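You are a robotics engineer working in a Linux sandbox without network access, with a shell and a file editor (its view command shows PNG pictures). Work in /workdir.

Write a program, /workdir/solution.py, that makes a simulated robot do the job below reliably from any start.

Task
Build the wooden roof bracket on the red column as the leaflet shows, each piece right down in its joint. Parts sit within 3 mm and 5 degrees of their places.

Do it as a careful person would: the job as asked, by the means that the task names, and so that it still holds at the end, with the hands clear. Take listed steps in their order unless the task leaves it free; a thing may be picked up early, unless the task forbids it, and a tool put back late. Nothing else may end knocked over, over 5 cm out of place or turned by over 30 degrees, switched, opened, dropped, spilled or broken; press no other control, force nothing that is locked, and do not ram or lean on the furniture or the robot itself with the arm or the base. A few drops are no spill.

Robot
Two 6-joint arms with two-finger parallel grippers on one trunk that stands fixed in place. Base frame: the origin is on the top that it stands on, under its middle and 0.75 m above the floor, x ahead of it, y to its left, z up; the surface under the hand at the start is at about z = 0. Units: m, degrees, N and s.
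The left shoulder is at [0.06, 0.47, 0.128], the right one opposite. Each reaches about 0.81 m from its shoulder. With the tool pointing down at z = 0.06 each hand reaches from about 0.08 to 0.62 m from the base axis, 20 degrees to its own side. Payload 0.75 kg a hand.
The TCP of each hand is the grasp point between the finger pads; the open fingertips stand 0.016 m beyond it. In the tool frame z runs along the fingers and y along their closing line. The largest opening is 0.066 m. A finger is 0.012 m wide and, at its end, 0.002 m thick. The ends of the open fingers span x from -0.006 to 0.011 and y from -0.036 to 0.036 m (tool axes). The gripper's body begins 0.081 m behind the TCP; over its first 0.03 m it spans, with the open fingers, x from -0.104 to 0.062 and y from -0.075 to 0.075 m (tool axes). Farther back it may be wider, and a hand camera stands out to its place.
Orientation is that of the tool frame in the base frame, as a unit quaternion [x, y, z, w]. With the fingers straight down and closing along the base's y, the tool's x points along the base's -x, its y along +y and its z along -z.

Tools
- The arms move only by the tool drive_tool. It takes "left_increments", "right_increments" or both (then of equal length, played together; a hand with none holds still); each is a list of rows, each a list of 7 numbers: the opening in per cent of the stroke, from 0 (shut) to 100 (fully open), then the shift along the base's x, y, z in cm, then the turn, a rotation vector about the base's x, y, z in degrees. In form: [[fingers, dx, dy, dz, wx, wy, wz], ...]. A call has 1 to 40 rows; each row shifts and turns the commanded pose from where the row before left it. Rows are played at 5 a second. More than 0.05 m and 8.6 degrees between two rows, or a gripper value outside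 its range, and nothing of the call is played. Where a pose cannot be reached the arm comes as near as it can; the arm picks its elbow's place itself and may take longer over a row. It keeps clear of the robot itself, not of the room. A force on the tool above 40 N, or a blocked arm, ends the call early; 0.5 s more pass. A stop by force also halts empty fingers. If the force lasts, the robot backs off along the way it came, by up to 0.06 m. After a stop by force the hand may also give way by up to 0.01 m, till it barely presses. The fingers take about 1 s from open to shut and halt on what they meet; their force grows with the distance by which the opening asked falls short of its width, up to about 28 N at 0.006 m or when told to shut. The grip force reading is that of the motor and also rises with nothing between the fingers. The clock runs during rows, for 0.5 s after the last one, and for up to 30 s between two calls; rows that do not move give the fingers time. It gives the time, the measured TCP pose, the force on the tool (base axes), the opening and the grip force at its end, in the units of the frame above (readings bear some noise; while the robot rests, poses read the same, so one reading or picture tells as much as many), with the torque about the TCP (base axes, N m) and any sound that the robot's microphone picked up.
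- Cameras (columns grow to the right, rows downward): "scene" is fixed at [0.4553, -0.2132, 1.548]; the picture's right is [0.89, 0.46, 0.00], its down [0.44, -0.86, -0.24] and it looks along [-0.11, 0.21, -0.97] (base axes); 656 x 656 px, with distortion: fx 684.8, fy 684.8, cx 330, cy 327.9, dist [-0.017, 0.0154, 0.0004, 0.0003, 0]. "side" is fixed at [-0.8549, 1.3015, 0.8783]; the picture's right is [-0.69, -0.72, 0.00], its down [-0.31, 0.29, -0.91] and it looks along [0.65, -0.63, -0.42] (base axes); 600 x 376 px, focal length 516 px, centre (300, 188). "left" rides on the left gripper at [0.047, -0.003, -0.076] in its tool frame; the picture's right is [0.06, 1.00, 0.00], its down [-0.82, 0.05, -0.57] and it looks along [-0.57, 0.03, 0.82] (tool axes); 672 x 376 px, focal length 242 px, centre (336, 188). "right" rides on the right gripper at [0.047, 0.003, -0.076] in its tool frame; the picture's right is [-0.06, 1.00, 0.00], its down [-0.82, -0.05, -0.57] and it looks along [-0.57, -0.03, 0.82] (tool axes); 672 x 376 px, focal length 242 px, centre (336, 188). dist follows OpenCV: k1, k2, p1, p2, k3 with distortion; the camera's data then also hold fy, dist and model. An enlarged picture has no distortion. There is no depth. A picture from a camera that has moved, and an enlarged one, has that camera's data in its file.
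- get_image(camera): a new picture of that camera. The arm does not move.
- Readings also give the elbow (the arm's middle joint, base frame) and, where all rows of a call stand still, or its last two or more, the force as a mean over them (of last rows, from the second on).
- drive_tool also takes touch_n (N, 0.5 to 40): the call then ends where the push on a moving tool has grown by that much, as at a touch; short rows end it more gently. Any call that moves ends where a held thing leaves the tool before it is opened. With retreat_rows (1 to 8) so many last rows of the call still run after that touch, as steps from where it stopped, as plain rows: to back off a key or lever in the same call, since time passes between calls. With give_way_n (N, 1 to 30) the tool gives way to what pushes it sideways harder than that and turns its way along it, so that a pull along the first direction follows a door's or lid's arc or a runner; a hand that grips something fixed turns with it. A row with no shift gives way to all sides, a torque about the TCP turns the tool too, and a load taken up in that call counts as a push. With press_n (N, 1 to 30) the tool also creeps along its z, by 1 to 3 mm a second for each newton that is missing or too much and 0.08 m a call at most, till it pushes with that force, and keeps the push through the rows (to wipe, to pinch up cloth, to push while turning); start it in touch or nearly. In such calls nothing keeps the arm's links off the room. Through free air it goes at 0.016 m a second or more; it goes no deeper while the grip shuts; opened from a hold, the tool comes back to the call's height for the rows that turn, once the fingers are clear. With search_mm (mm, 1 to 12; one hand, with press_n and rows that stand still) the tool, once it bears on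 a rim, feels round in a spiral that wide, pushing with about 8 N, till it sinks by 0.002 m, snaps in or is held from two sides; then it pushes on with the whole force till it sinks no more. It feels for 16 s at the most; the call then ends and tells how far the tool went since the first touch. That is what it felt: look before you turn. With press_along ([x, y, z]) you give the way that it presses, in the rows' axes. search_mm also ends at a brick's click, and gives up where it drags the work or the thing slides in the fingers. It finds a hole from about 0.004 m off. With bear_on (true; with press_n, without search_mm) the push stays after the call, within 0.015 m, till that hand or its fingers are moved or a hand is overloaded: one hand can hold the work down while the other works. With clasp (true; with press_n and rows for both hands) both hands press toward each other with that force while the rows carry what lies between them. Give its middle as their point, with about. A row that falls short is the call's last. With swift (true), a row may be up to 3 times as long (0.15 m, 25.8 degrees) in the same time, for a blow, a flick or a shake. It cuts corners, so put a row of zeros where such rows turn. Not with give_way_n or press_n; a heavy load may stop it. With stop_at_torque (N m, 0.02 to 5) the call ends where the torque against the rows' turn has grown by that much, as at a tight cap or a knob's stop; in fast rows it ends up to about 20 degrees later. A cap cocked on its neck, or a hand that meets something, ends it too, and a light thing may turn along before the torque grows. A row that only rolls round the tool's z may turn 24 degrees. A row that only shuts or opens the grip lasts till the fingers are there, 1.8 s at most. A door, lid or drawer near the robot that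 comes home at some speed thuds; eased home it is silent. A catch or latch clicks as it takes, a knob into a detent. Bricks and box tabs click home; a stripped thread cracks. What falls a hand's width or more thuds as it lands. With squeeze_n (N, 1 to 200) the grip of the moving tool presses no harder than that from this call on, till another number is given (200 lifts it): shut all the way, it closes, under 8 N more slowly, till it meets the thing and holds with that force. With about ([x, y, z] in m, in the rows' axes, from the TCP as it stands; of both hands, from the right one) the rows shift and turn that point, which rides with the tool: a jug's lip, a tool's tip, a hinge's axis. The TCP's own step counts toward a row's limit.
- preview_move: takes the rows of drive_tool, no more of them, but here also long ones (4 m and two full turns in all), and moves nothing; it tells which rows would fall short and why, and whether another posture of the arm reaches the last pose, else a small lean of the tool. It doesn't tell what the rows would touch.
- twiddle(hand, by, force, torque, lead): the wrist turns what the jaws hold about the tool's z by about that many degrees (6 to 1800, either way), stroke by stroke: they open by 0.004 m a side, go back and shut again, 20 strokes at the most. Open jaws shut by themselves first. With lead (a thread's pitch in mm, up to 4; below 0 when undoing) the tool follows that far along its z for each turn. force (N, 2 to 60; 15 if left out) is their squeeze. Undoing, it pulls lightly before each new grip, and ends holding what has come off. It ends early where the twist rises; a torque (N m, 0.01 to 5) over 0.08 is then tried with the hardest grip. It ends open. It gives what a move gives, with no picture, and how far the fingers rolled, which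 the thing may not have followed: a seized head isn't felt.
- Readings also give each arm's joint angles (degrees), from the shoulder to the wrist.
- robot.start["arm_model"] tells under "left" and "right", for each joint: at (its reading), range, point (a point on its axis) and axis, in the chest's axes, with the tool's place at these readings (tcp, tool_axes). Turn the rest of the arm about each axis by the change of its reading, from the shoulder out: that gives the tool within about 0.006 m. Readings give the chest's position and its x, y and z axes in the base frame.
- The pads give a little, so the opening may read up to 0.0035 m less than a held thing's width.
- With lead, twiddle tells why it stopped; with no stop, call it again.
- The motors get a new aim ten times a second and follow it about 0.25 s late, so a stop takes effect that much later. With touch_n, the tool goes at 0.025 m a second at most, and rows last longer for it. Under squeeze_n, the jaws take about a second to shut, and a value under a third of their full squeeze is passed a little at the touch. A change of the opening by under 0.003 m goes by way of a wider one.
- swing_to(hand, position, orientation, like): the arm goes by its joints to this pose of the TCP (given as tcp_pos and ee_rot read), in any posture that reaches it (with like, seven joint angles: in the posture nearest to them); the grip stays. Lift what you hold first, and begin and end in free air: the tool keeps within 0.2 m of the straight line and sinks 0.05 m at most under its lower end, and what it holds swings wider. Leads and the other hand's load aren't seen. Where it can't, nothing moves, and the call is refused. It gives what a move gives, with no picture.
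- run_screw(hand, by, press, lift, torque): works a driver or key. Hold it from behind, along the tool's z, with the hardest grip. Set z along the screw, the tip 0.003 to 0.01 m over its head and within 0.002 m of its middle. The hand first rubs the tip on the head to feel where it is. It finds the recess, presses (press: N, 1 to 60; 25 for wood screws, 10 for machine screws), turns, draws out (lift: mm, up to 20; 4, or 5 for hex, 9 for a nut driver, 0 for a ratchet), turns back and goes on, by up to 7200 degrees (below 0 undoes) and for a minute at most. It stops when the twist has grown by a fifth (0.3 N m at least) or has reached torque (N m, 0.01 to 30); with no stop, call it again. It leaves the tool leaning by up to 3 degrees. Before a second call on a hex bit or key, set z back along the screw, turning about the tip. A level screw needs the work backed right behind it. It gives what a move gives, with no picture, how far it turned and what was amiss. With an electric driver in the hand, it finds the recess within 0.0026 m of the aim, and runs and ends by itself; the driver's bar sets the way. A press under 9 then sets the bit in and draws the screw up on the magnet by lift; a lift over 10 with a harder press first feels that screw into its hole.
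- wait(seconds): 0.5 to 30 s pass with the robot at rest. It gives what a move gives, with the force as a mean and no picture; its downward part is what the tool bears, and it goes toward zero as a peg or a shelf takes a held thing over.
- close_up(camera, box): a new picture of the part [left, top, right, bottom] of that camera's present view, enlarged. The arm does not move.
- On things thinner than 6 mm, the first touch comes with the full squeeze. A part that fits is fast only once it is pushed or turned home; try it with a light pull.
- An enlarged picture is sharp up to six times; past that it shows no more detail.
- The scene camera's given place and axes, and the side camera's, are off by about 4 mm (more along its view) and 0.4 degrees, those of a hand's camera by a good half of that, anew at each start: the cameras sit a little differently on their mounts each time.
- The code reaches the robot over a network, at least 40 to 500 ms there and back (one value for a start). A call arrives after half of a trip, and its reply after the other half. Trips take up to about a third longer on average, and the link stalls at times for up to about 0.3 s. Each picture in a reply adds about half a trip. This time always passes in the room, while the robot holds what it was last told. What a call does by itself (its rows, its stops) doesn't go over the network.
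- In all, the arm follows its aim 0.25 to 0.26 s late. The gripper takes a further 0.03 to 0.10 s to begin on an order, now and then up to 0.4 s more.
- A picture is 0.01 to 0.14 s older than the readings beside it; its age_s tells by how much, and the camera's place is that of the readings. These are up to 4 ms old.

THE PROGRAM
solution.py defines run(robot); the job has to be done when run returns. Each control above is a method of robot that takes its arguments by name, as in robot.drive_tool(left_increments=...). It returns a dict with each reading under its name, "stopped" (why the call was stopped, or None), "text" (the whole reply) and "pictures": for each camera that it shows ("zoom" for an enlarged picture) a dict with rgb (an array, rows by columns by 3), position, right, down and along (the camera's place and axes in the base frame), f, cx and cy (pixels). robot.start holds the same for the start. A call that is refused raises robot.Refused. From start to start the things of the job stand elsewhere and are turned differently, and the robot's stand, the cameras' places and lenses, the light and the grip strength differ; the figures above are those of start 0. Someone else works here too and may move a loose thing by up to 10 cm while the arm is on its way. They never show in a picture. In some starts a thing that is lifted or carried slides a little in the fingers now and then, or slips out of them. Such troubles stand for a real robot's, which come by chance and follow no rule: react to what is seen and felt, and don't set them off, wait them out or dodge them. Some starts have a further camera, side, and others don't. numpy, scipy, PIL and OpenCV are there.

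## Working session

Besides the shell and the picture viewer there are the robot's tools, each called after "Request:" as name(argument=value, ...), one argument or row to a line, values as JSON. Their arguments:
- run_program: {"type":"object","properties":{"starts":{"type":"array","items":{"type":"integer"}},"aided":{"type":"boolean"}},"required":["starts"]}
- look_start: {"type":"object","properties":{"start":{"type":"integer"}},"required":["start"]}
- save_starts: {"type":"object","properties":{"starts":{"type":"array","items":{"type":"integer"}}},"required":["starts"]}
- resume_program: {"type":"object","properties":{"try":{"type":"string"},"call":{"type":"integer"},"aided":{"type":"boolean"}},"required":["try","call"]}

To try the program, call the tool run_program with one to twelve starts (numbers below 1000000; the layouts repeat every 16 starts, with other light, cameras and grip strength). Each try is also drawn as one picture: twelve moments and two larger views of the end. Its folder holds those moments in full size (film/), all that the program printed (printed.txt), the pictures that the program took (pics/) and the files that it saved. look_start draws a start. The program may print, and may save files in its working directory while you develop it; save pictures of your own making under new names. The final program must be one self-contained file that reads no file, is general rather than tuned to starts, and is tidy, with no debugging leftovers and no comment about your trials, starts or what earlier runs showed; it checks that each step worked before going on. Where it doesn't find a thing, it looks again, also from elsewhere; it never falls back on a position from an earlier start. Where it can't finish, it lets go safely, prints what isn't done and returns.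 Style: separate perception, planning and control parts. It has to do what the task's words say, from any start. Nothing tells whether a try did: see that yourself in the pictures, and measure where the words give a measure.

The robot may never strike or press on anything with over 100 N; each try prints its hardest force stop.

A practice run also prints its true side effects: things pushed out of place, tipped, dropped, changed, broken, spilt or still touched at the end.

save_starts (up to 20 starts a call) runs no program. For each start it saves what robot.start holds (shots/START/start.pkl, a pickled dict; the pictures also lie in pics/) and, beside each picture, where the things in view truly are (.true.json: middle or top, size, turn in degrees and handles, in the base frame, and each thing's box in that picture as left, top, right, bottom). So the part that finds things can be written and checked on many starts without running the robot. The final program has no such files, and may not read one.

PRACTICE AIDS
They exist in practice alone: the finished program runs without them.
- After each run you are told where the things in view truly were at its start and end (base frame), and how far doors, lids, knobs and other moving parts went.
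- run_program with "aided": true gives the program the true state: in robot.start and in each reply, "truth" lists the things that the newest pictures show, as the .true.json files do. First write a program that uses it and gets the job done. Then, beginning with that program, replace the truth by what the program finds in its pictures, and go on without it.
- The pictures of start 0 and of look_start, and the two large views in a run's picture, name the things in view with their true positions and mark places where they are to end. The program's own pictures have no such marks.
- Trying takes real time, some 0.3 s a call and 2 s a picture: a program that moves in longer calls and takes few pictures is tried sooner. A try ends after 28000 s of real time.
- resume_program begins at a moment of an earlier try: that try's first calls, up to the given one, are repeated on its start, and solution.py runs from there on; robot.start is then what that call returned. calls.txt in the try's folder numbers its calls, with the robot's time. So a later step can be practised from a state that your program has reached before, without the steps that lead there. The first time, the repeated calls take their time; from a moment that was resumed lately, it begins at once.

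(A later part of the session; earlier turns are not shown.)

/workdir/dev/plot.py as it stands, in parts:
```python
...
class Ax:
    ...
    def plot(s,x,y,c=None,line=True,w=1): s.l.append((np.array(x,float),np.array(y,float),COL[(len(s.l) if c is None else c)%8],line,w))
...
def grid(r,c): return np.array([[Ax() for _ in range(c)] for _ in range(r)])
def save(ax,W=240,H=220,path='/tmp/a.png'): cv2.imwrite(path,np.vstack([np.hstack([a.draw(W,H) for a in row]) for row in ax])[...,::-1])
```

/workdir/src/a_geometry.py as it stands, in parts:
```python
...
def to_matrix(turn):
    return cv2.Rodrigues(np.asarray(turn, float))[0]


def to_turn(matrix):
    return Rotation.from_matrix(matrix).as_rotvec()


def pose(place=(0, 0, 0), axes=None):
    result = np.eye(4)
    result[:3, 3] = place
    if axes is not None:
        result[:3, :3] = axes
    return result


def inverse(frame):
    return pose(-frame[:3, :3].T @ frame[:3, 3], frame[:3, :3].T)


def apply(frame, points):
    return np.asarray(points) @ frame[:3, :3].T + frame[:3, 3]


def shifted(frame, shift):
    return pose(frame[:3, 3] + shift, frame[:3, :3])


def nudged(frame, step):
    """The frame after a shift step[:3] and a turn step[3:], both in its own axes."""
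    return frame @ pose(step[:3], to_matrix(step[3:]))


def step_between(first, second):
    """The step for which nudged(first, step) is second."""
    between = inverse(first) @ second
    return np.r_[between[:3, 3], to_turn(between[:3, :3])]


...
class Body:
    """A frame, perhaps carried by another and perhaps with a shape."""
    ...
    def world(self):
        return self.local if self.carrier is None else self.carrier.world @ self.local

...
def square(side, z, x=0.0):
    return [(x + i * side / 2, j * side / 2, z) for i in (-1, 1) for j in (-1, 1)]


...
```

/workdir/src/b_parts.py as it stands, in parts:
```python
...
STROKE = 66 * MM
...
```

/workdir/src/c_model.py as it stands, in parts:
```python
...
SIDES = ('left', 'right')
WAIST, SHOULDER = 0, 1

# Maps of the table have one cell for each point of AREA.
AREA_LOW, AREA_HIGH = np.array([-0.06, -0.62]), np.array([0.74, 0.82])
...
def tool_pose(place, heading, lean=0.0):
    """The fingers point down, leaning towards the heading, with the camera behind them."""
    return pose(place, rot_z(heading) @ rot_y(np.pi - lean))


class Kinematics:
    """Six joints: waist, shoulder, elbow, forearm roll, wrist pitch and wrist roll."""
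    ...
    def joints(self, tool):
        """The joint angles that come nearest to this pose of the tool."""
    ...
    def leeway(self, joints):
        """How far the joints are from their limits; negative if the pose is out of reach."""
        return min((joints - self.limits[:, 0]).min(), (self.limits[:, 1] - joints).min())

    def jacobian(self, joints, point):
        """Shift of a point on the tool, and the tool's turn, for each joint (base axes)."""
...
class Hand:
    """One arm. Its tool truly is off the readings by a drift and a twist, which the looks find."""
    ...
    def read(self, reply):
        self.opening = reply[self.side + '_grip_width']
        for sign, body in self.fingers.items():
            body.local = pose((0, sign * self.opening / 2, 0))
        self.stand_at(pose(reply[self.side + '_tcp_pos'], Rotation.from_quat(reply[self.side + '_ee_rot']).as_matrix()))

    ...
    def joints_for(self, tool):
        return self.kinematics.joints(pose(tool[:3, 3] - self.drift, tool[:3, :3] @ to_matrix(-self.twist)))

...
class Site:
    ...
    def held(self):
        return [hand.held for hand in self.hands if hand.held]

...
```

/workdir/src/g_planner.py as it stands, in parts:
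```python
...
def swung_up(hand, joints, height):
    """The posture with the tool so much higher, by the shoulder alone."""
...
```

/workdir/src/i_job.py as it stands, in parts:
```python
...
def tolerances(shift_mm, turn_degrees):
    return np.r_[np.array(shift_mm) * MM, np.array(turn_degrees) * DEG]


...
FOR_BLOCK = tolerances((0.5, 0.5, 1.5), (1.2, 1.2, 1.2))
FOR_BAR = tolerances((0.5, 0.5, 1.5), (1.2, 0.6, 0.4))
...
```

```bash
cd /workdir; cp src/h_drive.py dev/old_drive.py; cat > src/h_drive.py <<'EOF'
from g_planner import *

# =============================================================================================
# Control: one arm
# =============================================================================================


class Setback(Exception):
    """Something did not work, and the step has to be begun anew."""


class Friction:
    """How far the aims have to lead the joints; a Kalman filter learns it from the moves.

    The lead has four parts of six values each: the offset of the commanded pose, the give under
    the arm's weight, a local remainder, and the band of friction within which a joint stays stuck.
    """
    OFFSET, LOCAL = slice(0, 6), slice(12, 18)
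    SCATTER = np.array([0.07, 0.17, 0.28, 0.12, 0.22, 0.14]) * DEG

    def __init__(self, kinematics):
        self.kinematics = kinematics
        self.values = np.r_[np.zeros(6), np.array([0, 2.3, 0.8, 6, 4, 0]) * DEG, np.zeros(6), np.ones(6)]
        self.covariance = np.diag(np.r_[[4 * MM] * 3, [0.8 * DEG] * 3, np.array([0, 1, 1, 5, 5, 0]) * DEG,
                                        [0.25 * DEG] * 6, [0.2] * 6] ** 2)

    def rows(self, joints, ways):
        tool = self.kinematics.tool(joints)
        offset = np.linalg.solve(self.kinematics.jacobian(joints, tool[:3, 3]), block_diag(np.eye(3), tool[:3, :3]))
        levers = self.kinematics.jacobian(joints, apply(tool, (0, 0, -0.12)))[2]
        bands = np.array([0.16, 0.25 - 1.15 * levers[SHOULDER], 0.33, 0.15, 0.17, 0.16]) * DEG
        return np.hstack([offset, np.diag(levers), np.eye(6), np.diag(ways * bands)])

    def aim_for(self, joints, ways):
        """The aim that brings each joint here from below (way 1) or from above (way -1)."""
        return joints + self.rows(joints, ways) @ self.values

    def ways(self, joints, aim):
        """Where in their bands of friction the joints rest, from -1 to 1."""
        middle = self.aim_for(joints, 0)
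        return (aim - middle) / (self.aim_for(joints, 1) - middle)

    def forget(self, part, share, spread):
        keep = np.ones(len(self.values))
        keep[part] = np.sqrt(1 - share)
        self.values, self.covariance = keep * self.values, np.outer(keep, keep) * self.covariance
        self.covariance[part, part] += share * spread ** 2 * np.eye(6)

    def learn(self, joints, aim, ways, travelled):
        """Takes in where the joints have come to rest; a way of 0 tells nothing."""
        self.forget(self.LOCAL, min(1.0, 0.02 + travelled), 0.25 * DEG)
        rows = self.rows(joints, ways)[ways != 0]
        spread = rows @ self.covariance @ rows.T + np.diag(self.SCATTER[ways != 0] ** 2)
        gain = self.covariance @ rows.T @ np.linalg.inv(spread)
        self.values += gain @ ((aim - joints)[ways != 0] - rows @ self.values)
        self.covariance -= gain @ rows @ self.covariance


class Drive:
    """Moves one arm."""

    def __init__(self, robot, hand):
        self.robot, self.hand, self.kinematics = robot, hand, hand.kinematics
        self.friction = Friction(hand.kinematics)
        self.aim, self.command = hand.joints, hand.reading
        self.opening = STROKE

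    def rows_to(self, aim, stride):
        """Rows, none longer than the stride, that take the command to this aim."""
        count = 1
        while True:
            tools = [self.command] + [self.kinematics.tool(each) for each in np.linspace(self.aim, aim, count + 1)[1:]]
            steps = np.array([np.r_[after[:3, 3] - before[:3, 3], to_turn(after[:3, :3] @ before[:3, :3].T)]
                              for before, after in zip(tools, tools[1:])])
            excess = max(norm(steps[:, :3], axis=1).max() / stride, norm(steps[:, 3:], axis=1).max() / (8 * DEG))
            if excess <= 1:
                break
            count = max(count + 1, int(count * excess))
        self.aim, self.command = aim, tools[-1]
        return [[100 * self.opening / STROKE, *step[:3] * 100, *step[3:] / DEG] for step in steps]

    def play(self, aims, stride=0.03):
        """Sends the arm through these aims."""
        hand, before = self.hand, self.hand.angles
        rows = np.array([row for aim in aims for row in self.rows_to(aim, stride)])
        for first in range(0, len(rows), 40):
            reply = self.robot.drive_tool(**{hand.side + '_increments': rows[first:first + 40].tolist()})
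            hand.read(reply)
            if reply['stopped']:
                self.aim, self.command = hand.joints, hand.reading
                self.friction.forget(Friction.OFFSET, 1.0, np.r_[[4 * MM] * 3, [0.8 * DEG] * 3])
                raise Setback(f'the {hand.side} arm was stopped: {reply["stopped"]}')
        moved = hand.angles - before
        if len(aims) > 1:
            ways = np.sign(aims[-1] - aims[-2]) * (np.abs(aims[-1] - aims[-2]) > 2 * DEG)
        else:
            strained = np.trunc(np.clip(self.friction.ways(hand.angles, self.aim), -1, 1))
            ways = np.where(np.abs(moved) > 0.15 * DEG, np.sign(moved), strained)
        self.friction.learn(hand.angles, self.aim, ways, norm(moved))
        if hand.held and self.opening == 0 and hand.opening < 8 * MM:
            raise Setback(f'the {hand.held.kind.name} has slipped out')

    def grip(self, opening):
        self.opening = opening
        self.play([self.aim])

    def follow(self, path, stride=0.03):
        """Goes through these postures."""
        legs = np.diff([self.hand.joints, *path], axis=0)
        self.play([self.friction.aim_for(joints, np.clip(leg / (0.3 * DEG), -1, 1)) for joints, leg in zip(path, legs)],
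                  stride)

    def nudge(self, change):
        """Turns some joints a little, and eases the others so that they stay stuck."""
        angles = self.hand.angles
        ways = np.where(change != 0, np.sign(change), np.clip(self.friction.ways(angles, self.aim), -0.3, 0.3))
        self.play([self.friction.aim_for(angles + change, ways)], 0.01)

    def misfit(self, body, goal, tolerance, on_arc):
        """How far a body on the tool is from its goal, and what each joint does about that (in tolerances).

        On the arc, it only has to be where the shoulder alone will bring it down to the goal.
        """
        now = body.world
        error = np.r_[goal[:3, 3] - now[:3, 3], to_turn(goal[:3, :3] @ now[:3, :3].T)]
        effect = self.kinematics.jacobian(self.hand.joints, now[:3, 3])
        shear = np.eye(6)
        if on_arc:
            shear[:, 2] = -effect[:, SHOULDER] / effect[2, SHOULDER]
            shear[2, 2] = 1
        weigh = block_diag(goal[:3, :3].T, goal[:3, :3].T) @ shear / tolerance[:, None]
        return weigh @ error, weigh @ effect

    @staticmethod
    def within(error, factor=1.0):
        return max(norm(error[:2]), *np.abs(error[2:])) <= factor

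    def settle(self, body, goal, tolerance, on_arc=False, tries=12):
        """Brings a body on the tool to its goal, stirring as few joints as will do."""
        for _ in range(tries):
            error, effect = self.misfit(body, goal, tolerance, on_arc)
            if self.within(error):
                return True
            best_cost, best = np.inf, None
            for chosen in map(np.array, itertools.islice(itertools.product((False, True), repeat=6), 1, None)):
                own = effect[:, chosen] * DEG
                turn = np.linalg.solve(own.T @ own + RIDGE * np.eye(chosen.sum()), own.T @ error)
                cost = np.sum((error - own @ turn) ** 2) + RIDGE * turn @ turn + np.sum((STIR * own) ** 2 + 0.01)
                if cost < best_cost:
                    best_cost, best = cost, np.zeros(6)
                    best[chosen] = GAIN * turn * DEG
            self.nudge(best)
        return self.within(self.misfit(body, goal, tolerance, on_arc)[0])

    def sink(self, body, level, step=3 * MM):
        """Lowers a body on the tool to a level by the shoulder alone; False if it is held up on the way."""
        stuck = 0
        while (left := body.world[2, 3] - level) > 0.6 * MM and stuck < 3:
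            lever = -self.kinematics.jacobian(self.hand.joints, body.world[:3, 3])[2, SHOULDER]
            self.nudge(np.eye(6)[SHOULDER] * min(left, step) / lever)
            stuck = stuck + 1 if body.world[2, 3] - level > left - 0.4 * MM else 0
        return stuck < 3

    def rise(self, height):
        """Lifts the tool by the shoulder alone."""
        self.follow([swung_up(self.hand, self.hand.joints, height)], 0.01)
RIDGE,STIR,GAIN=.5,.06,.9
EOF
python3 - <<'EOF'
s=open('/workdir/src/c_model.py').read()
s=s.replace("""        self.opening = reply[self.side + '_grip_width']
""","""        self.opening = reply[self.side + '_grip_width']
        self.angles = np.delete(reply[self.side + '_joint angles'], 2) * DEG * np.where(MIRRORED, -self.outward, 1)
""").replace("WAIST, SHOULDER = 0, 1\n","WAIST, SHOULDER = 0, 1\nMIRRORED = (True, False, False, True, False, True)  # the joints that the left arm counts the other way round\n")
open('/workdir/src/c_model.py','w').write(s)
EOF
cat > dev/sim_arm.py <<'EOF'
import sys,pickle; sys.path.insert(0,'/workdir/src'); sys.path.insert(0,'/workdir/dev')
from i_job import *
import h_drive, old_drive
START=pickle.load(open('/workdir/shots/1/start.pkl','rb'))
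class Fake:
    def __init__(s,hand,rng):
        s.K=hand.kinematics; s.rng=rng; s.q=hand.joints.copy(); s.cmd=nudged(shifted(hand.reading,5*MM*UP),np.array([0,0,0,0,-.9*DEG,0])); s.aim=s.K.joints(s.cmd); s.n=0
        s.b=np.array([.17,1,.38,.17,.21,.19])*rng.uniform(.75,1.25,6); s.W=rng.normal(0,1.5,(6,6)); s.side=hand.side; s.out=hand.outward
    def drive_tool(s,**k):
        s.n+=1
        for r in list(k.values())[0]:
            s.cmd=pose(s.cmd[:3,3]+np.array(r[1:4])/100,to_matrix(np.array(r[4:])*DEG)@s.cmd[:3,:3]); e=step_between(s.K.tool(s.aim),s.cmd)
            if norm(e[:3])>1.1*MM or norm(e[3:])>.37*DEG: s.aim=s.K.joints(nudged(s.cmd,s.rng.normal(0,1,6)*np.r_[[.45*MM]*3,[.12*DEG]*3]))
            lev=s.K.jacobian(s.q,apply(s.K.tool(s.q),(0,0,-.12)))[2]; b=s.b*DEG; b[1]*=.25-1.35*lev[1]
            c=s.aim-np.array([0,2.5,.8,8,6,0])*DEG*lev-.25*DEG*np.sin(s.W@s.q); s.q=np.clip(s.q,c-b,c+b)
        T=s.K.tool(s.q)
        return {'stopped':None,s.side+'_grip_width':.03,s.side+'_tcp_pos':T[:3,3].round(4),s.side+'_ee_rot':Rotation.from_matrix(T[:3,:3]).as_quat().round(3),s.side+'_joint angles':np.insert(s.q/DEG*np.where(MIRRORED,-s.out,1),2,0).round(1)}
def trial(cls,tol,N=8,seed=0):
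    rng=np.random.default_rng(seed); n=[];ok=[];arr=[];lat=[];sn=[];dz=[];top=[]
    for _ in range(N):
        h=Hand(START,'left'); F=Fake(h,rng); d=cls(F,h)
        for i in range(14):
            d.follow([h.joints_for(tool_pose((rng.uniform(.2,.4),rng.uniform(.2,.6),.06),rng.uniform(-1,1),0))])
            G=tool_pose((rng.uniform(.25,.38),rng.uniform(-.04,.08),.15),rng.uniform(-2,0),rng.uniform(0,.4)); q=h.joints_for(G)
            if h.kinematics.leeway(q)<0: continue
            u=swung_up(h,q,.035); d.follow([u]); arr.append(np.abs(h.reading[:3,3]-h.kinematics.tool(u)[:3,3]))
            d.follow([swung_up(h,q,.006)+rng.normal(0,.25,6)*DEG],.01); c=F.n
            ok.append(d.settle(h.tool,G,tol,True)); n.append(F.n-c); c=F.n
            d.sink(h.tool,G[2,3]-8*MM); sn.append(F.n-c); lat.append(norm((d.misfit(h.tool,G,tol,True)[0]*tol)[:2])); dz.append(h.tool.world[2,3]-G[2,3]+8*MM)
    return 'calls %.1f ok %.2f arrive %s | sink %.1f lat rms %.2f max %.2f dz %.1f+-%.1f'%(np.mean(n),np.mean(ok),(np.mean(arr,0)/MM).round(1),np.mean(sn),np.sqrt(np.mean(np.square(lat)))/MM,max(lat)/MM,np.mean(dz)/MM,np.std(dz)/MM)
if __name__=='__main__':
    for tol in (FOR_BLOCK,FOR_BAR,tolerances((.5,.5,2.5),(1.2,1.2,1.5))):
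        print('old',trial(old_drive.Drive,tol)); print('new',trial(h_drive.Drive,tol))
    for p in ((.5,.06,.7),(.5,.06,1),(.1,.03,.9),(2,.06,.9),(.5,.12,.9)):
        h_drive.RIDGE,h_drive.STIR,h_drive.GAIN=p; print(p,trial(h_drive.Drive,tol))
EOF
time python3 dev/sim_arm.py
```

```text
old calls 4.1 ok 0.94 arrive [2.7 1.6 5.1] | sink 4.0 lat rms 2.22 max 4.72 dz -0.4+-1.8
new calls 3.9 ok 0.95 arrive [1.3 1.2 2. ] | sink 3.6 lat rms 2.09 max 4.26 dz -0.1+-1.2
old calls 4.5 ok 0.92 arrive [2.3 1.6 6.3] | sink 3.9 lat rms 2.27 max 4.70 dz -0.2+-2.3
new calls 4.3 ok 0.89 arrive [1.4 0.9 1.5] | sink 3.6 lat rms 2.03 max 3.99 dz -0.2+-0.9
old calls 3.8 ok 0.96 arrive [2.6 1.7 6. ] | sink 3.9 lat rms 2.13 max 4.52 dz -0.6+-1.6
new calls 3.2 ok 0.97 arrive [1.7 1.2 1.6] | sink 3.8 lat rms 2.11 max 4.72 dz -0.1+-0.9
(0.5, 0.06, 0.7) calls 5.2 ok 0.84 arrive [1.7 1.2 1.8] | sink 3.5 lat rms 2.07 max 4.56 dz -0.4+-1.0
(0.5, 0.06, 1) calls 3.7 ok 0.94 arrive [1.6 1.1 1.2] | sink 3.7 lat rms 2.14 max 4.51 dz -0.3+-0.9
(0.1, 0.03, 0.9) calls 3.8 ok 0.93 arrive [1.5 1.  1.8] | sink 3.5 lat rms 2.08 max 4.42 dz -0.4+-1.0
(2, 0.06, 0.9) calls 3.9 ok 0.93 arrive [1.7 1.2 1.4] | sink 3.6 lat rms 2.13 max 4.02 dz -0.3+-0.9
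(0.5, 0.12, 0.9) calls 4.3 ok 0.88 arrive [1.5 1.1 1.7] | sink 3.6 lat rms 2.07 max 5.00 dz -0.4+-1.0
real	1m11.805s
user	1m11.950s
sys	0m0.136s
```

```bash
cd /workdir; cat > dev/exp_id3.py <<'EOF'
import sys; sys.path.insert(0,'/workdir/src'); sys.path.insert(0,'/workdir/dev')
import os,pickle
from i_job import *
import h_drive, old_drive
class Cnt:
    def __init__(s,r): s.r=r; s.n=0
    def drive_tool(s,**k): s.n+=1; return s.r.drive_tool(**k)
def run(robot):
    st=int(os.getcwd().split('start')[-1]); F=Cnt(robot); rng=np.random.default_rng(0); log=[]
    h=Hand(robot.start,'left'); d=(old_drive.Drive if st==1 else h_drive.Drive)(F,h); tol=tolerances((.5,.5,2.5),(1.2,1.2,1.5))
    play=d.play
    def logged(aims,*a):
        q0=h.angles; play(aims,*a); log.append((q0,h.angles,d.aim.copy(),len(aims),getattr(d,'friction',None) and (d.friction.values.copy(),d.friction.aim_for(h.angles,0),d.friction.aim_for(h.angles,1))))
    d.play=logged
    n=[];ok=[];arr=[];lat=[];sn=[];dz=[]
    while len(n)<24:
        G=tool_pose((rng.uniform(.25,.38),rng.uniform(-.04,.08),.17),rng.uniform(-2,0),rng.uniform(0,.4)); q=h.joints_for(G)
        if h.kinematics.leeway(q)<0: continue
        d.follow([h.joints_for(tool_pose((rng.uniform(.28,.36),rng.uniform(.3,.5),.2),rng.uniform(-1,0),0))])
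        B=Body(inverse(G)@pose(G[:3,3]),None,h.tool); G=pose(G[:3,3])
        u=swung_up(h,q,.035); d.follow([u]); arr.append(np.abs(h.reading[:3,3]-h.kinematics.tool(u)[:3,3]))
        d.follow([swung_up(h,q,.006)+rng.normal(0,.25,6)*DEG],.01); c=F.n
        ok.append(d.settle(B,G,tol,True)); n.append(F.n-c); c=F.n
        d.sink(B,G[2,3]-8*MM); sn.append(F.n-c); lat.append(norm((d.misfit(B,G,tol,True)[0]*tol)[:2])); dz.append(h.tool.world[2,3]-G[2,3]+8*MM)
    print('calls %.1f ok %.2f arrive %s | sink %.1f lat rms %.2f max %.2f dz %.1f+-%.1f'%(np.mean(n),np.mean(ok),(np.mean(arr,0)/MM).round(1),np.mean(sn),np.sqrt(np.mean(np.square(lat)))/MM,max(lat)/MM,np.mean(dz)/MM,np.std(dz)/MM),n)
    pickle.dump(log,open('log.pkl','wb'))
EOF
cat > solution.py <<'EOF'
import sys; sys.path.insert(0,'/workdir/dev')
from exp_id3 import run
EOF
```

```text
(no output)
```

Request:
run_program(
  starts=[1,17],
  aided=true,
)

```text
start 1: the program ran to its end; ended at 383 s after 264 calls; force stops 0; side effects: none; picture: runs/023_start1/film.png
truly, at the start (base frame, m): model column middle [0.293, 0.042, 0.047], turned -156.0 degrees; large block middle [0.338, -0.24, 0.021], turned 130.0 degrees; short green arm middle [0.278, 0.408, 0.018], turned 1.0 degrees; short blue arm middle [0.281, 0.27, 0.018], turned 1.0 degrees; small block middle [0.352, -0.316, 0.014], turned 149.0 degrees; small block middle [0.248, -0.42, 0.01], turned 19.0 degrees; small block middle [0.335, 0.156, 0.01], turned 176.0 degrees; small block middle [0.488, -0.275, 0.01], turned 173.0 degrees; long green arm middle [0.28, 0.316, 0.018], turned 1.0 degrees; long blue arm middle [0.356, 0.571, 0.014], turned 171.0 degrees; small block middle [0.168, 0.017, 0.01], turned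 -50.0 degrees; small block middle [0.476, -0.389, 0.01], turned 179.0 degrees; small block middle [0.045, -0.305, 0.01], turned -102.0 degrees; small block middle [0.094, -0.189, 0.01], turned 172.0 degrees; green beam middle [0.282, 0.224, 0.015], turned 1.0 degrees; blue beam middle [0.287, 0.361, 0.015], turned 1.0 degrees
truly, at the end (base frame, m): model column middle [0.293, 0.042, 0.047], turned -156.0 degrees; large block middle [0.338, -0.24, 0.021], turned 130.0 degrees; short green arm middle [0.278, 0.408, 0.018], turned 1.0 degrees; short blue arm middle [0.281, 0.27, 0.018], turned 1.0 degrees; small block middle [0.352, -0.316, 0.014], turned 149.0 degrees; small block middle [0.248, -0.42, 0.01], turned 19.0 degrees; small block middle [0.335, 0.156, 0.01], turned 176.0 degrees; small block middle [0.488, -0.275, 0.01], turned 173.0 degrees; long green arm middle [0.28, 0.316, 0.018], turned 1.0 degrees; long blue arm middle [0.356, 0.571, 0.014], turned 171.0 degrees; small block middle [0.168, 0.017, 0.01], turned -50.0 degrees; small block middle [0.476, -0.389, 0.01], turned 179.0 degrees; small block middle [0.045, -0.305, 0.01], turned -102.0 degrees; small block middle [0.094, -0.189, 0.01], turned 172.0 degrees; green beam middle [0.282, 0.224, 0.015], turned 1.0 degrees; blue beam middle [0.287, 0.361, 0.015], turned 1.0 degrees
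calls 4.2 ok 0.96 arrive [4.3 1.8 5. ] | sink 3.8 lat rms 1.09 max 2.45 dz -0.2+-1.9 [9, 3, 5, 2, 2, 2, 2, 12, 3, 2, 4, 7, 1, 11, 7, 2, 4, 4, 2, 2, 2, 4, 2, 8]

start 17: the program crashed; ended at 11 s after 7 calls; force stops 0; side effects: none; picture: runs/023_start17/film.png
truly, at the start (base frame, m): model column middle [0.293, 0.042, 0.047], turned -156.0 degrees; large block middle [0.338, -0.24, 0.021], turned 130.0 degrees; short green arm middle [0.278, 0.408, 0.018], turned 1.0 degrees; short blue arm middle [0.281, 0.27, 0.018], turned 1.0 degrees; small block middle [0.352, -0.316, 0.014], turned 149.0 degrees; small block middle [0.248, -0.42, 0.01], turned 19.0 degrees; small block middle [0.335, 0.156, 0.01], turned 176.0 degrees; small block middle [0.488, -0.275, 0.01], turned 173.0 degrees; long green arm middle [0.28, 0.316, 0.018], turned 1.0 degrees; long blue arm middle [0.356, 0.571, 0.014], turned 171.0 degrees; small block middle [0.168, 0.017, 0.01], turned -50.0 degrees; small block middle [0.476, -0.389, 0.01], turned 179.0 degrees; small block middle [0.045, -0.305, 0.01], turned -102.0 degrees; small block middle [0.094, -0.189, 0.01], turned 172.0 degrees; green beam middle [0.282, 0.224, 0.015], turned 1.0 degrees; blue beam middle [0.287, 0.361, 0.015], turned 1.0 degrees
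truly, at the end (base frame, m): model column middle [0.293, 0.042, 0.047], turned -156.0 degrees; large block middle [0.338, -0.24, 0.021], turned 130.0 degrees; short green arm middle [0.278, 0.408, 0.018], turned 1.0 degrees; short blue arm middle [0.281, 0.27, 0.018], turned 1.0 degrees; small block middle [0.352, -0.316, 0.014], turned 149.0 degrees; small block middle [0.248, -0.42, 0.01], turned 19.0 degrees; small block middle [0.335, 0.156, 0.01], turned 176.0 degrees; small block middle [0.488, -0.275, 0.01], turned 173.0 degrees; long green arm middle [0.28, 0.316, 0.018], turned 1.0 degrees; long blue arm middle [0.356, 0.571, 0.014], turned 171.0 degrees; small block middle [0.168, 0.017, 0.01], turned -50.0 degrees; small block middle [0.476, -0.389, 0.01], turned 179.0 degrees; small block middle [0.045, -0.305, 0.01], turned -102.0 degrees; small block middle [0.094, -0.189, 0.01], turned 172.0 degrees; green beam middle [0.282, 0.224, 0.015], turned 1.0 degrees; blue beam middle [0.287, 0.361, 0.015], turned 1.0 degrees
Traceback (most recent call last):
  File "/workdir/dev/exp_id3.py", line 23, in run
    ok.append(d.settle(B,G,tol,True)); n.append(F.n-c); c=F.n
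              ~~~~~~~~^^^^^^^^^^^^^^
  File "/workdir/src/h_drive.py", line 152, in settle
    self.nudge(best)
    ~~~~~~~~~~^^^^^^
  File "/workdir/src/h_drive.py", line 117, in nudge
    self.play([self.friction.aim_for(angles + change, ways)], 0.01)
    ~~~~~~~~~^^^^^^^^^^^^^^^^^^^^^^^^^^^^^^^^^^^^^^^^^^^^^^^^^^^^^^
  File "/workdir/dev/exp_id3.py", line 13, in logged
    q0=h.angles; play(aims,*a); log.append((q0,h.angles,d.aim.copy(),len(aims),getattr(d,'friction',None) and (d.friction.values.copy(),d.friction.aim_for(h.angles,0),d.friction.aim_for(h.angles,1))))
                 ~~~~^^^^^^^^^
  File "/workdir/src/h_drive.py", line 92, in play
    raise Setback(f'the {hand.side} arm was stopped: {reply["stopped"]}')
h_drive.Setback: the left arm was stopped: stopped in row 4 (left hand): the arm was blocked (hand on the other arm); the commanded pose is now the measured one
```

```bash
cd /workdir; python3 -c "
import pickle
for s in (1,17): d=pickle.load(open(f'shots/{s}/start.pkl','rb')); print(d['left_tcp_pos'],d['right_tcp_pos'])"; cat runs/023_start17/calls.txt
```

```text
[0.2931, 0.4114, 0.318] [0.3954, -0.4694, 0.2036]
[0.3391, 0.3868, 0.2537] [0.2894, 0.0018, 0.225]
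1 1.5 s drive_tool
2 6.1 s drive_tool
3 7.0 s drive_tool
4 8.0 s drive_tool
5 8.9 s drive_tool
6 9.9 s drive_tool
7 11.3 s drive_tool
```

```bash
cd /workdir; sed -i 's/old_drive.Drive if st==1 else h_drive.Drive/h_drive.Drive/' dev/exp_id3.py
```

```text
(no output)
```

Request:
run_program(
  starts=[1],
  aided=true,
)

```text
start 1: the program ran to its end; ended at 351 s after 230 calls; force stops 0; side effects: none; picture: runs/024_start1/film.png
truly, at the start (base frame, m): model column middle [0.293, 0.042, 0.047], turned -156.0 degrees; large block middle [0.338, -0.24, 0.021], turned 130.0 degrees; short green arm middle [0.278, 0.408, 0.018], turned 1.0 degrees; short blue arm middle [0.281, 0.27, 0.018], turned 1.0 degrees; small block middle [0.352, -0.316, 0.014], turned 149.0 degrees; small block middle [0.248, -0.42, 0.01], turned 19.0 degrees; small block middle [0.335, 0.156, 0.01], turned 176.0 degrees; small block middle [0.488, -0.275, 0.01], turned 173.0 degrees; long green arm middle [0.28, 0.316, 0.018], turned 1.0 degrees; long blue arm middle [0.356, 0.571, 0.014], turned 171.0 degrees; small block middle [0.168, 0.017, 0.01], turned -50.0 degrees; small block middle [0.476, -0.389, 0.01], turned 179.0 degrees; small block middle [0.045, -0.305, 0.01], turned -102.0 degrees; small block middle [0.094, -0.189, 0.01], turned 172.0 degrees; green beam middle [0.282, 0.224, 0.015], turned 1.0 degrees; blue beam middle [0.287, 0.361, 0.015], turned 1.0 degrees
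truly, at the end (base frame, m): model column middle [0.293, 0.042, 0.047], turned -156.0 degrees; large block middle [0.338, -0.24, 0.021], turned 130.0 degrees; short green arm middle [0.278, 0.408, 0.018], turned 1.0 degrees; short blue arm middle [0.281, 0.27, 0.018], turned 1.0 degrees; small block middle [0.352, -0.316, 0.014], turned 149.0 degrees; small block middle [0.248, -0.42, 0.01], turned 19.0 degrees; small block middle [0.335, 0.156, 0.01], turned 176.0 degrees; small block middle [0.488, -0.275, 0.01], turned 173.0 degrees; long green arm middle [0.28, 0.316, 0.018], turned 1.0 degrees; long blue arm middle [0.356, 0.571, 0.014], turned 171.0 degrees; small block middle [0.168, 0.017, 0.01], turned -50.0 degrees; small block middle [0.476, -0.389, 0.01], turned 179.0 degrees; small block middle [0.045, -0.305, 0.01], turned -102.0 degrees; small block middle [0.094, -0.189, 0.01], turned 172.0 degrees; green beam middle [0.282, 0.224, 0.015], turned 1.0 degrees; blue beam middle [0.287, 0.361, 0.015], turned 1.0 degrees
calls 3.5 ok 1.00 arrive [2.3 1.9 3.4] | sink 3.1 lat rms 1.33 max 3.22 dz -0.4+-0.9 [7, 2, 1, 5, 2, 2, 4, 8, 6, 3, 3, 2, 2, 6, 2, 3, 3, 4, 3, 3, 2, 2, 5, 3]
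```

```bash
cd /workdir; cat > /tmp/an10.py <<'EOF'
import sys,pickle; sys.path.insert(0,'/workdir/src')
from c_model import *
np.set_printoptions(precision=2,suppress=True,linewidth=200)
L=pickle.load(open(sys.argv[1],'rb')); K=Kinematics(pickle.load(open('shots/1/start.pkl','rb')),'left')
big=[i for i,l in enumerate(L) if norm(l[1]-l[0])>20*DEG][::2]+[len(L)]
for a,b in list(zip(big,big[1:]))[int(sys.argv[2]):int(sys.argv[3])]:
    print('--',L[b-1][1]/DEG,'band',(L[b-1][4][2]-L[b-1][4][1])/DEG)
    for i in range(a+2,b):
        q0,q1,aim,n,(v,mid,hi)=L[i]; J=K.jacobian(q1,K.tool(q1)[:3,3])
        print('daim',(aim-L[i-1][2])/DEG,'dq',((q1-q0)/DEG).round(1),'way',((aim-mid)/(hi-mid)).round(1),'dx',((J@(q1-q0))[:3]/MM).round(1))
EOF
python3 /tmp/an10.py runs/024_start1/log.pkl 8 14 | sed 's/  */ /g'
```

```text
-- [-64.9 22. 72.1 -0.7 86. -20.8] band [0.07 0.76 0.12 0.12 0.05 0.11]
daim [ 0.16 3.89 -0.57 0.48 -0.04 0.48] dq [ 0.2 3.9 -0.6 0.3 -0.2 0.2] way [ 0.3 1. -2.4 1.2 1.5 1.5] dx [ 5. -4.4 -28.4]
daim [-0. 0.46 0.27 -0.75 -0.3 -0.13] dq [ 0. 0.7 0. -0.1 -0.1 0. ] way [ 0.3 0.8 -0.3 -2.7 -1.9 0.3] dx [ 0. -0.9 -5.7]
daim [-0. -1.51 0. -0.23 0.09 -0. ] dq [ 0. -0.4 -0.1 -0.6 -0.1 0. ] way [ 0.3 -0.8 0.4 -0.1 1.4 0.3] dx [-1.7 -1.3 3.8]
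daim [-0. 1.52 -0.01 0. 0.14 -0. ] dq [ 0.2 0. 0.3 -0.1 -0.2 0.2] way [-0.2 1.2 -1.2 0.7 6.1 -0.4] dx [ 1. 0.9 -1.6]
daim [ 0. -0.04 0.12 -0.5 -0.17 0.02] dq [0. 0.1 0. 0. 0. 0. ] way [-0.2 1. -0.3 -2.6 2.5 -0.3] dx [ 0. -0.1 -0.8]
daim [ 0. -0.53 0. -0.09 -0.12 0. ] dq [ 0. 0.1 0. -0.7 0. 0. ] way [-0.2 0.2 -0.3 1.4 0.4 -0.3] dx [-2.2 -1.1 -0.8]
daim [-0. 0. 0.01 0.24 -0. -0. ] dq [0. 0. 0. 0.4 0. 0. ] way [-0.2 0.2 -0.3 0.3 0.4 -0.3] dx [ 1.3 0.6 -0. ]
daim [-0. 1. 0. -0. 0. -0.] dq [ 0. 0.5 -0.2 0. 0.2 0. ] way [-0.2 0.9 0.7 0.3 -2.5 -0.3] dx [ 0.2 -0.4 -3. ]
daim [-0. 0.46 -0.05 0. 0.12 -0. ] dq [ 0. 0.5 -0.1 -0.1 0. 0. ] way [-0.2 0.9 1.1 1.1 -0.3 -0.3] dx [-0. -0.8 -3.5]
-- [-58.6 17.3 79.5 1.4 77.1 -8.7] band [0.09 0.74 0.11 0.12 0.05 0.11]
daim [-0.54 3.44 0.27 -0.52 -0.76 -0.15] dq [-0.7 3.1 0.3 -0.2 -1.3 -0.5] way [-0.4 1.1 1.8 -1.4 1.5 -0. ] dx [ -2.3 -8.5 -26.4]
daim [ 0.64 0.41 0.48 0.12 -0.06 -0. ] dq [ 0.3 0.1 1. 0. -0.5 -0.2] way [ 2.1 1.4 -1.6 -0.3 6.8 0.7] dx [ 0.9 3.1 -6.2]
daim [-0.16 -0.01 0.15 0.72 -0.22 -0.05] dq [0. 0.3 0. 0.3 0. 0. ] way [ 0.3 1. -0.3 2.2 1.9 0.3] dx [ 1. 0.3 -2.4]
daim [-0. -0.48 0. 0.1 -0.08 -0. ] dq [ 0. 0.1 0.1 0.4 -0.2 0. ] way [ 0.3 0.2 -1.1 0.2 3.1 0.3] dx [ 1.3 0.4 -1.3]
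daim [-0. 0.99 0.08 -0. -0.14 0. ] dq [ 0. 0.3 0.2 0. -0.2 0. ] way [ 0.3 1.1 -1.5 0.2 3.3 0.2] dx [ 0. -0.1 -3.5]
daim [ 0. 0.27 0.13 -0. -0.14 0. ] dq [0. 0.2 0. 0. 0. 0. ] way [ 0.3 1.1 -0.3 0.2 0.3 0.2] dx [ 0.1 -0.1 -1.6]
daim [ 0. 0.08 -0. -0. 0. 0. ] dq [ 0. 0. 0.2 0. -0.1 0. ] way [ 0.3 1.2 -1.6 0.2 2.1 0.2] dx [-0.2 0.4 -1.1]
daim [ 0. -0.05 0.14 -0. -0.09 0. ] dq [ 0. 0. 0. 0. -0.1 0. ] way [ 0.3 1.1 -0.3 0.2 2. 0.2] dx [ 0.2 -0.3 0. ]
-- [-62.5 11.4 90.4 8.3 58.5 -22.6] band [0.09 0.72 0.11 0.11 0.05 0.09]
daim [-0.56 3.4 -0.2 0.31 0.23 -0.63] dq [-0.7 3.6 -0.6 0.6 0.2 -1. ] way [-0.7 0.9 -0.3 0. 0.9 0.1] dx [ -1.2 -6.4 -26.1]
daim [ 0.03 0.47 -0. -0.73 -0.03 0.39] dq [-0.1 0.3 0. -0.6 -0.3 0.3] way [ 0.8 1.1 -0.3 -1.1 4.2 0.9] dx [-1.8 -2.3 -2.4]
daim [-0.04 0.11 0. -0.07 0.08 -0.07] dq [-0.1 0.2 -0.1 0. 0.3 -0.2] way [ 1.1 0.9 0.6 -1.4 0.1 1.1] dx [-0.8 -0. -1.4]
daim [-0.08 -0.47 -0.03 0.54 0. -0.09] dq [ 0. 0. 0. 0.4 0. -0.2] way [0.2 0.3 0.3 0.1 0.2 1.3] dx [1.1 0.5 0.2]
daim [-0. 0.86 -0. 0. 0. -0.1 ] dq [-0.1 0.4 0. -0.1 0. 0.1] way [ 1.1 1. 0.3 1. 0.2 -0.6] dx [-0.9 -0.8 -3.4]
daim [-0.08 0.39 -0. -0.08 0. 0.04] dq [ 0. 0.4 0. 0.1 0. -0.2] way [ 0.3 1. 0.2 -0.5 0.2 0.8] dx [ 0.4 -0.1 -3.3]
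daim [-0. 0.22 -0. 0.03 0. -0.05] dq [ 0. 0.1 0. -0.3 -0.1 0.5] way [ 0.2 1.1 0.2 1. 2. -3.3] dx [-0.6 -0.7 -0.8]
-- [-56.3 22.1 72.6 -6.7 82.1 58.3] band [0.09 0.76 0.12 0.12 0.04 0.09]
daim [ 0.15 3.47 -0.72 -0.46 0.41 0. ] dq [ 0. 3.5 -1.3 -0.3 0.6 0.1] way [ 0.8 1. 0.1 -1.7 -0.9 -0.3] dx [ 2.3 -5.4 -21.9]
daim [-0.05 0.82 -0.01 1.1 0.03 -0. ] dq [0.1 0.8 0. 0.3 0.1 0.1] way [-0.8 1. 0.1 3.3 -2. -1.2] dx [ 1.7 0.8 -6.8]
daim [ 0.04 0.15 -0. -0.14 -0.03 0.08] dq [0.1 0.2 0. 0.2 0. 0.1] way [-1.1 0.9 0. 0.7 -2.1 -1.3] dx [ 1.4 0.7 -1.7]
daim [ 0.07 0.41 -0.01 -0.05 0.09 0.09] dq [ 0. 0.3 -0.1 0.2 0.1 0. ] way [-0.3 1.1 0.8 -0.6 -2.1 -0.3] dx [ 0.7 0.2 -2.1]
daim [ 0. 0.32 -0.07 0.04 0.09 0. ] dq [ 0. 0.5 -0.1 -0.1 0.3 0. ] way [-0.3 0.9 1.1 0.5 -5.6 -0.4] dx [-0.5 0.1 -3.6]
daim [ 0. 0.29 -0.1 -0.03 0.23 0.01] dq [ 0. 0. -0.1 0. -0.3 0.1] way [-0.2 1.2 1. 0.3 5.5 -1.2] dx [ 0.8 -1.2 0.6]
daim [ 0. 0.07 -0.1 -0. -0.22 0.08] dq [0.1 0.4 0. 0. 0. 0.1] way [-1.1 0.8 0.3 0.3 0.3 -1.3] dx [ 0.8 0.2 -3.3]
-- [-67.4 27.4 65.4 16.2 80.9 -66.4] band [0.09 0.78 0.13 0.12 0.03 0.1 ]
daim [ 0.55 3.3 -0.86 0.61 0.38 0.64] dq [ 0.4 3.5 -1.5 0.8 0.5 -0.1] way [ 1. 0.9 -0.2 0.2 0.4 3.4] dx [ 8.1 -3.2 -22.1]
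daim [-0.06 0.63 0.46 -0.55 0. -0.32] dq [ 0. 0.8 -0.3 -0.4 0.4 0.1] way [ 0.4 0.8 4.1 -1. -6.6 -0.6] dx [-1.1 -0.7 -6. ]
daim [-0. -0.37 -0.15 -0.08 0.25 0.03] dq [ 0. 0.1 0. -0.1 0.3 0. ] way [ 0.3 0.2 2.4 -0.8 -6. -0.3] dx [-0.6 0.8 -1.1]
daim [-0. 0.98 -0.28 0.07 0.22 0. ] dq [ 0.2 0.4 0. -0.2 0. 0.3] way [-0.1 0.9 0.3 0.5 -0.4 -1.5] dx [ 1.1 0.4 -3.8]
daim [-0. 0.39 -0.01 -0.02 0.01 0.11] dq [ 0. 0.4 -0.1 0. 0. 0. ] way [-0.1 0.9 1. 0.3 -0.3 -0.3] dx [ 0.2 -0.6 -3. ]
daim [-0. 0.25 -0.1 0. 0. 0. ] dq [ 0. 0.1 0. 0. -0.2 0. ] way [-0.1 1.1 0.3 0.3 3.8 -0.3] dx [ 0.3 -0.7 -0.8]
daim [-0. 0.08 -0. -0. -0.12 0. ] dq [ 0. 0. 0. 0. -0.1 0. ] way [-0.1 1.2 0.3 0.3 2.7 -0.3] dx [ 0.1 -0.3 0. ]
daim [-0. 0. -0. -0. -0.08 0. ] dq [0. 0. 0.1 0. 0. 0. ] way [-0. 1.1 -0.5 0.3 0.4 -0.3] dx [-0.1 0.3 -0.6]
daim [-0. 0.02 0.03 0. -0. 0. ] dq [ 0. 0. 0.2 0. -0.3 0. ] way [-0. 1.1 -1.3 0.3 7.3 -0.3] dx [ 0.1 -0.3 -1. ]
-- [-56.3 17.5 82. 8.3 59.6 -21.6] band [0.09 0.76 0.12 0.11 0.03 0.1 ]
daim [-0.75 2.72 0.3 -0.19 -0.27 -0.46] dq [-0.7 2.4 0.3 0. -0.9 -0.6] way [-1.3 1.1 1.6 -0.4 4.9 -0.8] dx [ -3.1 -7. -22.3]
daim [ 0.64 0.71 -0.17 0.02 0.21 0.05] dq [ 0.4 0.4 0.2 0. 0. -0.1] way [ 1.2 1.4 -0.7 -0.3 7.3 0.6] dx [ 2.6 2.5 -4.9]
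daim [-0.08 0.11 0.05 0.44 -0.12 -0.04] dq [0. 0.4 0.1 0.3 0.2 0. ] way [ 0.3 1. -1.1 0.9 -0.9 0.3] dx [ 0.4 1.1 -4.3]
daim [-0. -0.5 0.09 -0.08 -0.15 0. ] dq [ 0. 0. 0. 0.3 -0.3 -0.2] way [ 0.3 0.3 -0.3 -1. 2.4 0.9] dx [ 1.2 -0.4 0.5]
daim [ 0. 0. 0. -0.28 0.07 -0.06] dq [ 0. 0. 0.1 -0.4 0.3 0. ] way [ 0.2 0.3 -1.1 -0.3 -3.2 0.3] dx [-1.7 0.5 -1.2]
daim [-0. -0. 0.09 0.29 -0.21 -0. ] dq [ 0. 0. 0. 0. -0.4 -0.1] way [ 0.2 0.3 -0.3 1.9 1.6 1.2] dx [ 0.6 -1.1 0.5]
daim [-0. -1.05 0. 0.07 0.11 -0.09] dq [-0.1 0. 0. 0.5 0.1 -0.3] way [ 1.1 -1.1 -0.2 -1. 1.7 2. ] dx [0.4 0.6 0.1]
daim [-0.07 1.89 -0. 0.08 -0.04 -0.17] dq [ 0. 0.2 0.1 0.1 -0.3 -0.1] way [ 0.3 1.1 -1. -1.1 7.9 1.2] dx [ 0.6 -0.5 -2. ]
daim [-0. 0.24 0.09 0.09 -0.24 -0.09] dq [ 0. 0.2 0.3 0.1 -0.5 -0.1] way [ 0.3 1.1 -2.2 -1.1 14.5 1.2] dx [ 0.4 -0.4 -3.1]
daim [-0. 0.24 0.21 0.09 -0.41 -0.09] dq [ 0. 0.3 0.1 0. -0.4 0. ] way [ 0.3 1. -1.1 -0.3 12.5 0.3] dx [ 0.5 -0.9 -2.8]
```

```bash
cd /workdir; cat > dev/exp_id2.py <<'EOF'
import sys; sys.path.insert(0,'/workdir/src'); sys.path.insert(0,'/workdir/dev')
import pickle
from i_job import *
def run(robot):
    h=Hand(robot.start,'left'); d=Drive(robot,h); out=[]
    d.follow([h.joints_for(tool_pose((.32,0.02,0.22),-30*DEG,15*DEG))]); E=np.eye(6)*DEG
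    for name,mode in (('give',dict(give_way_n=30)),('touch',dict(touch_n=40)),('torque',dict(stop_at_torque=5)),('swift',dict(swift=True)),('swing',None)):
        steps=[E[1]*.4*(-1)**i for i in range(10)]+[E[5]*(-1)**i for i in range(10)]+[E[4]*.08]*14
        for s in steps:
            rows=d.rows_to(d.aim+s,.03)
            try:
                if mode is None: r=robot.swing_to(hand='left',position=d.command[:3,3].tolist(),orientation=Rotation.from_matrix(d.command[:3,:3]).as_quat().tolist(),like=r['left_joint angles'])
                else: r=robot.drive_tool(left_increments=np.array(rows).tolist(),**mode)
            except robot.Refused as e: print(name,e); break
            h.read(r); out.append((name,d.aim.copy(),h.angles,r['t']))
            if r['stopped']: print(name,r['stopped']); d.aim,d.command=h.joints,h.reading
    pickle.dump(out,open('out.pkl','wb'))
EOF
cat > solution.py <<'EOF'
import sys; sys.path.insert(0,'/workdir/dev')
from exp_id2 import run
EOF
cat > /tmp/an6.py <<'EOF'
import sys,pickle,glob; sys.path.insert(0,'/workdir/src')
from c_model import *
sys.path.insert(0,'/workdir/dev'); import plot
R=pickle.load(open(sorted(glob.glob('/workdir/runs/*/out.pkl'))[-1],'rb')); names=list(dict.fromkeys(r[0] for r in R))
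ax=plot.grid(6,len(names))
for n,name in enumerate(names):
    A=np.array([r[1] for r in R if r[0]==name])/DEG; Q=np.array([r[2] for r in R if r[0]==name])/DEG
    for k in range(6): ax[k,n].plot(np.arange(len(A)),Q[:,k]-Q[0,k],k); ax[k,n].plot(np.arange(len(A)),A[:,k]-A[0,k],7); ax[k,n].title=name+' %d'%k
    print(name,np.diff([r[3] for r in R if r[0]==name]).mean())
plot.save(ax,280,135)
EOF
```

```text
(no output)
```

Request:
run_program(
  starts=[1],
  aided=true,
)

```text
start 1: the program ran to its end; ended at 145 s after 171 calls; force stops 0; side effects: none; picture: runs/025_start1/film.png
truly, at the start (base frame, m): model column middle [0.293, 0.042, 0.047], turned -156.0 degrees; large block middle [0.338, -0.24, 0.021], turned 130.0 degrees; short green arm middle [0.278, 0.408, 0.018], turned 1.0 degrees; short blue arm middle [0.281, 0.27, 0.018], turned 1.0 degrees; small block middle [0.352, -0.316, 0.014], turned 149.0 degrees; small block middle [0.248, -0.42, 0.01], turned 19.0 degrees; small block middle [0.335, 0.156, 0.01], turned 176.0 degrees; small block middle [0.488, -0.275, 0.01], turned 173.0 degrees; long green arm middle [0.28, 0.316, 0.018], turned 1.0 degrees; long blue arm middle [0.356, 0.571, 0.014], turned 171.0 degrees; small block middle [0.168, 0.017, 0.01], turned -50.0 degrees; small block middle [0.476, -0.389, 0.01], turned 179.0 degrees; small block middle [0.045, -0.305, 0.01], turned -102.0 degrees; small block middle [0.094, -0.189, 0.01], turned 172.0 degrees; green beam middle [0.282, 0.224, 0.015], turned 1.0 degrees; blue beam middle [0.287, 0.361, 0.015], turned 1.0 degrees
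truly, at the end (base frame, m): model column middle [0.293, 0.042, 0.047], turned -156.0 degrees; large block middle [0.338, -0.24, 0.021], turned 130.0 degrees; short green arm middle [0.278, 0.408, 0.018], turned 1.0 degrees; short blue arm middle [0.281, 0.27, 0.018], turned 1.0 degrees; small block middle [0.352, -0.316, 0.014], turned 149.0 degrees; small block middle [0.248, -0.42, 0.01], turned 19.0 degrees; small block middle [0.335, 0.156, 0.01], turned 176.0 degrees; small block middle [0.488, -0.275, 0.01], turned 173.0 degrees; long green arm middle [0.28, 0.316, 0.018], turned 1.0 degrees; long blue arm middle [0.356, 0.571, 0.014], turned 171.0 degrees; small block middle [0.168, 0.017, 0.01], turned -50.0 degrees; small block middle [0.476, -0.389, 0.01], turned 179.0 degrees; small block middle [0.045, -0.305, 0.01], turned -102.0 degrees; small block middle [0.094, -0.189, 0.01], turned 172.0 degrees; green beam middle [0.282, 0.224, 0.015], turned 1.0 degrees; blue beam middle [0.287, 0.361, 0.015], turned 1.0 degrees
```

```bash
python3 /tmp/an6.py
```

```text
give 0.8181818181818183
touch 0.8303030303030302
torque 0.8393939393939395
swift 0.8181818181818182
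swing 0.8303030303030301
```

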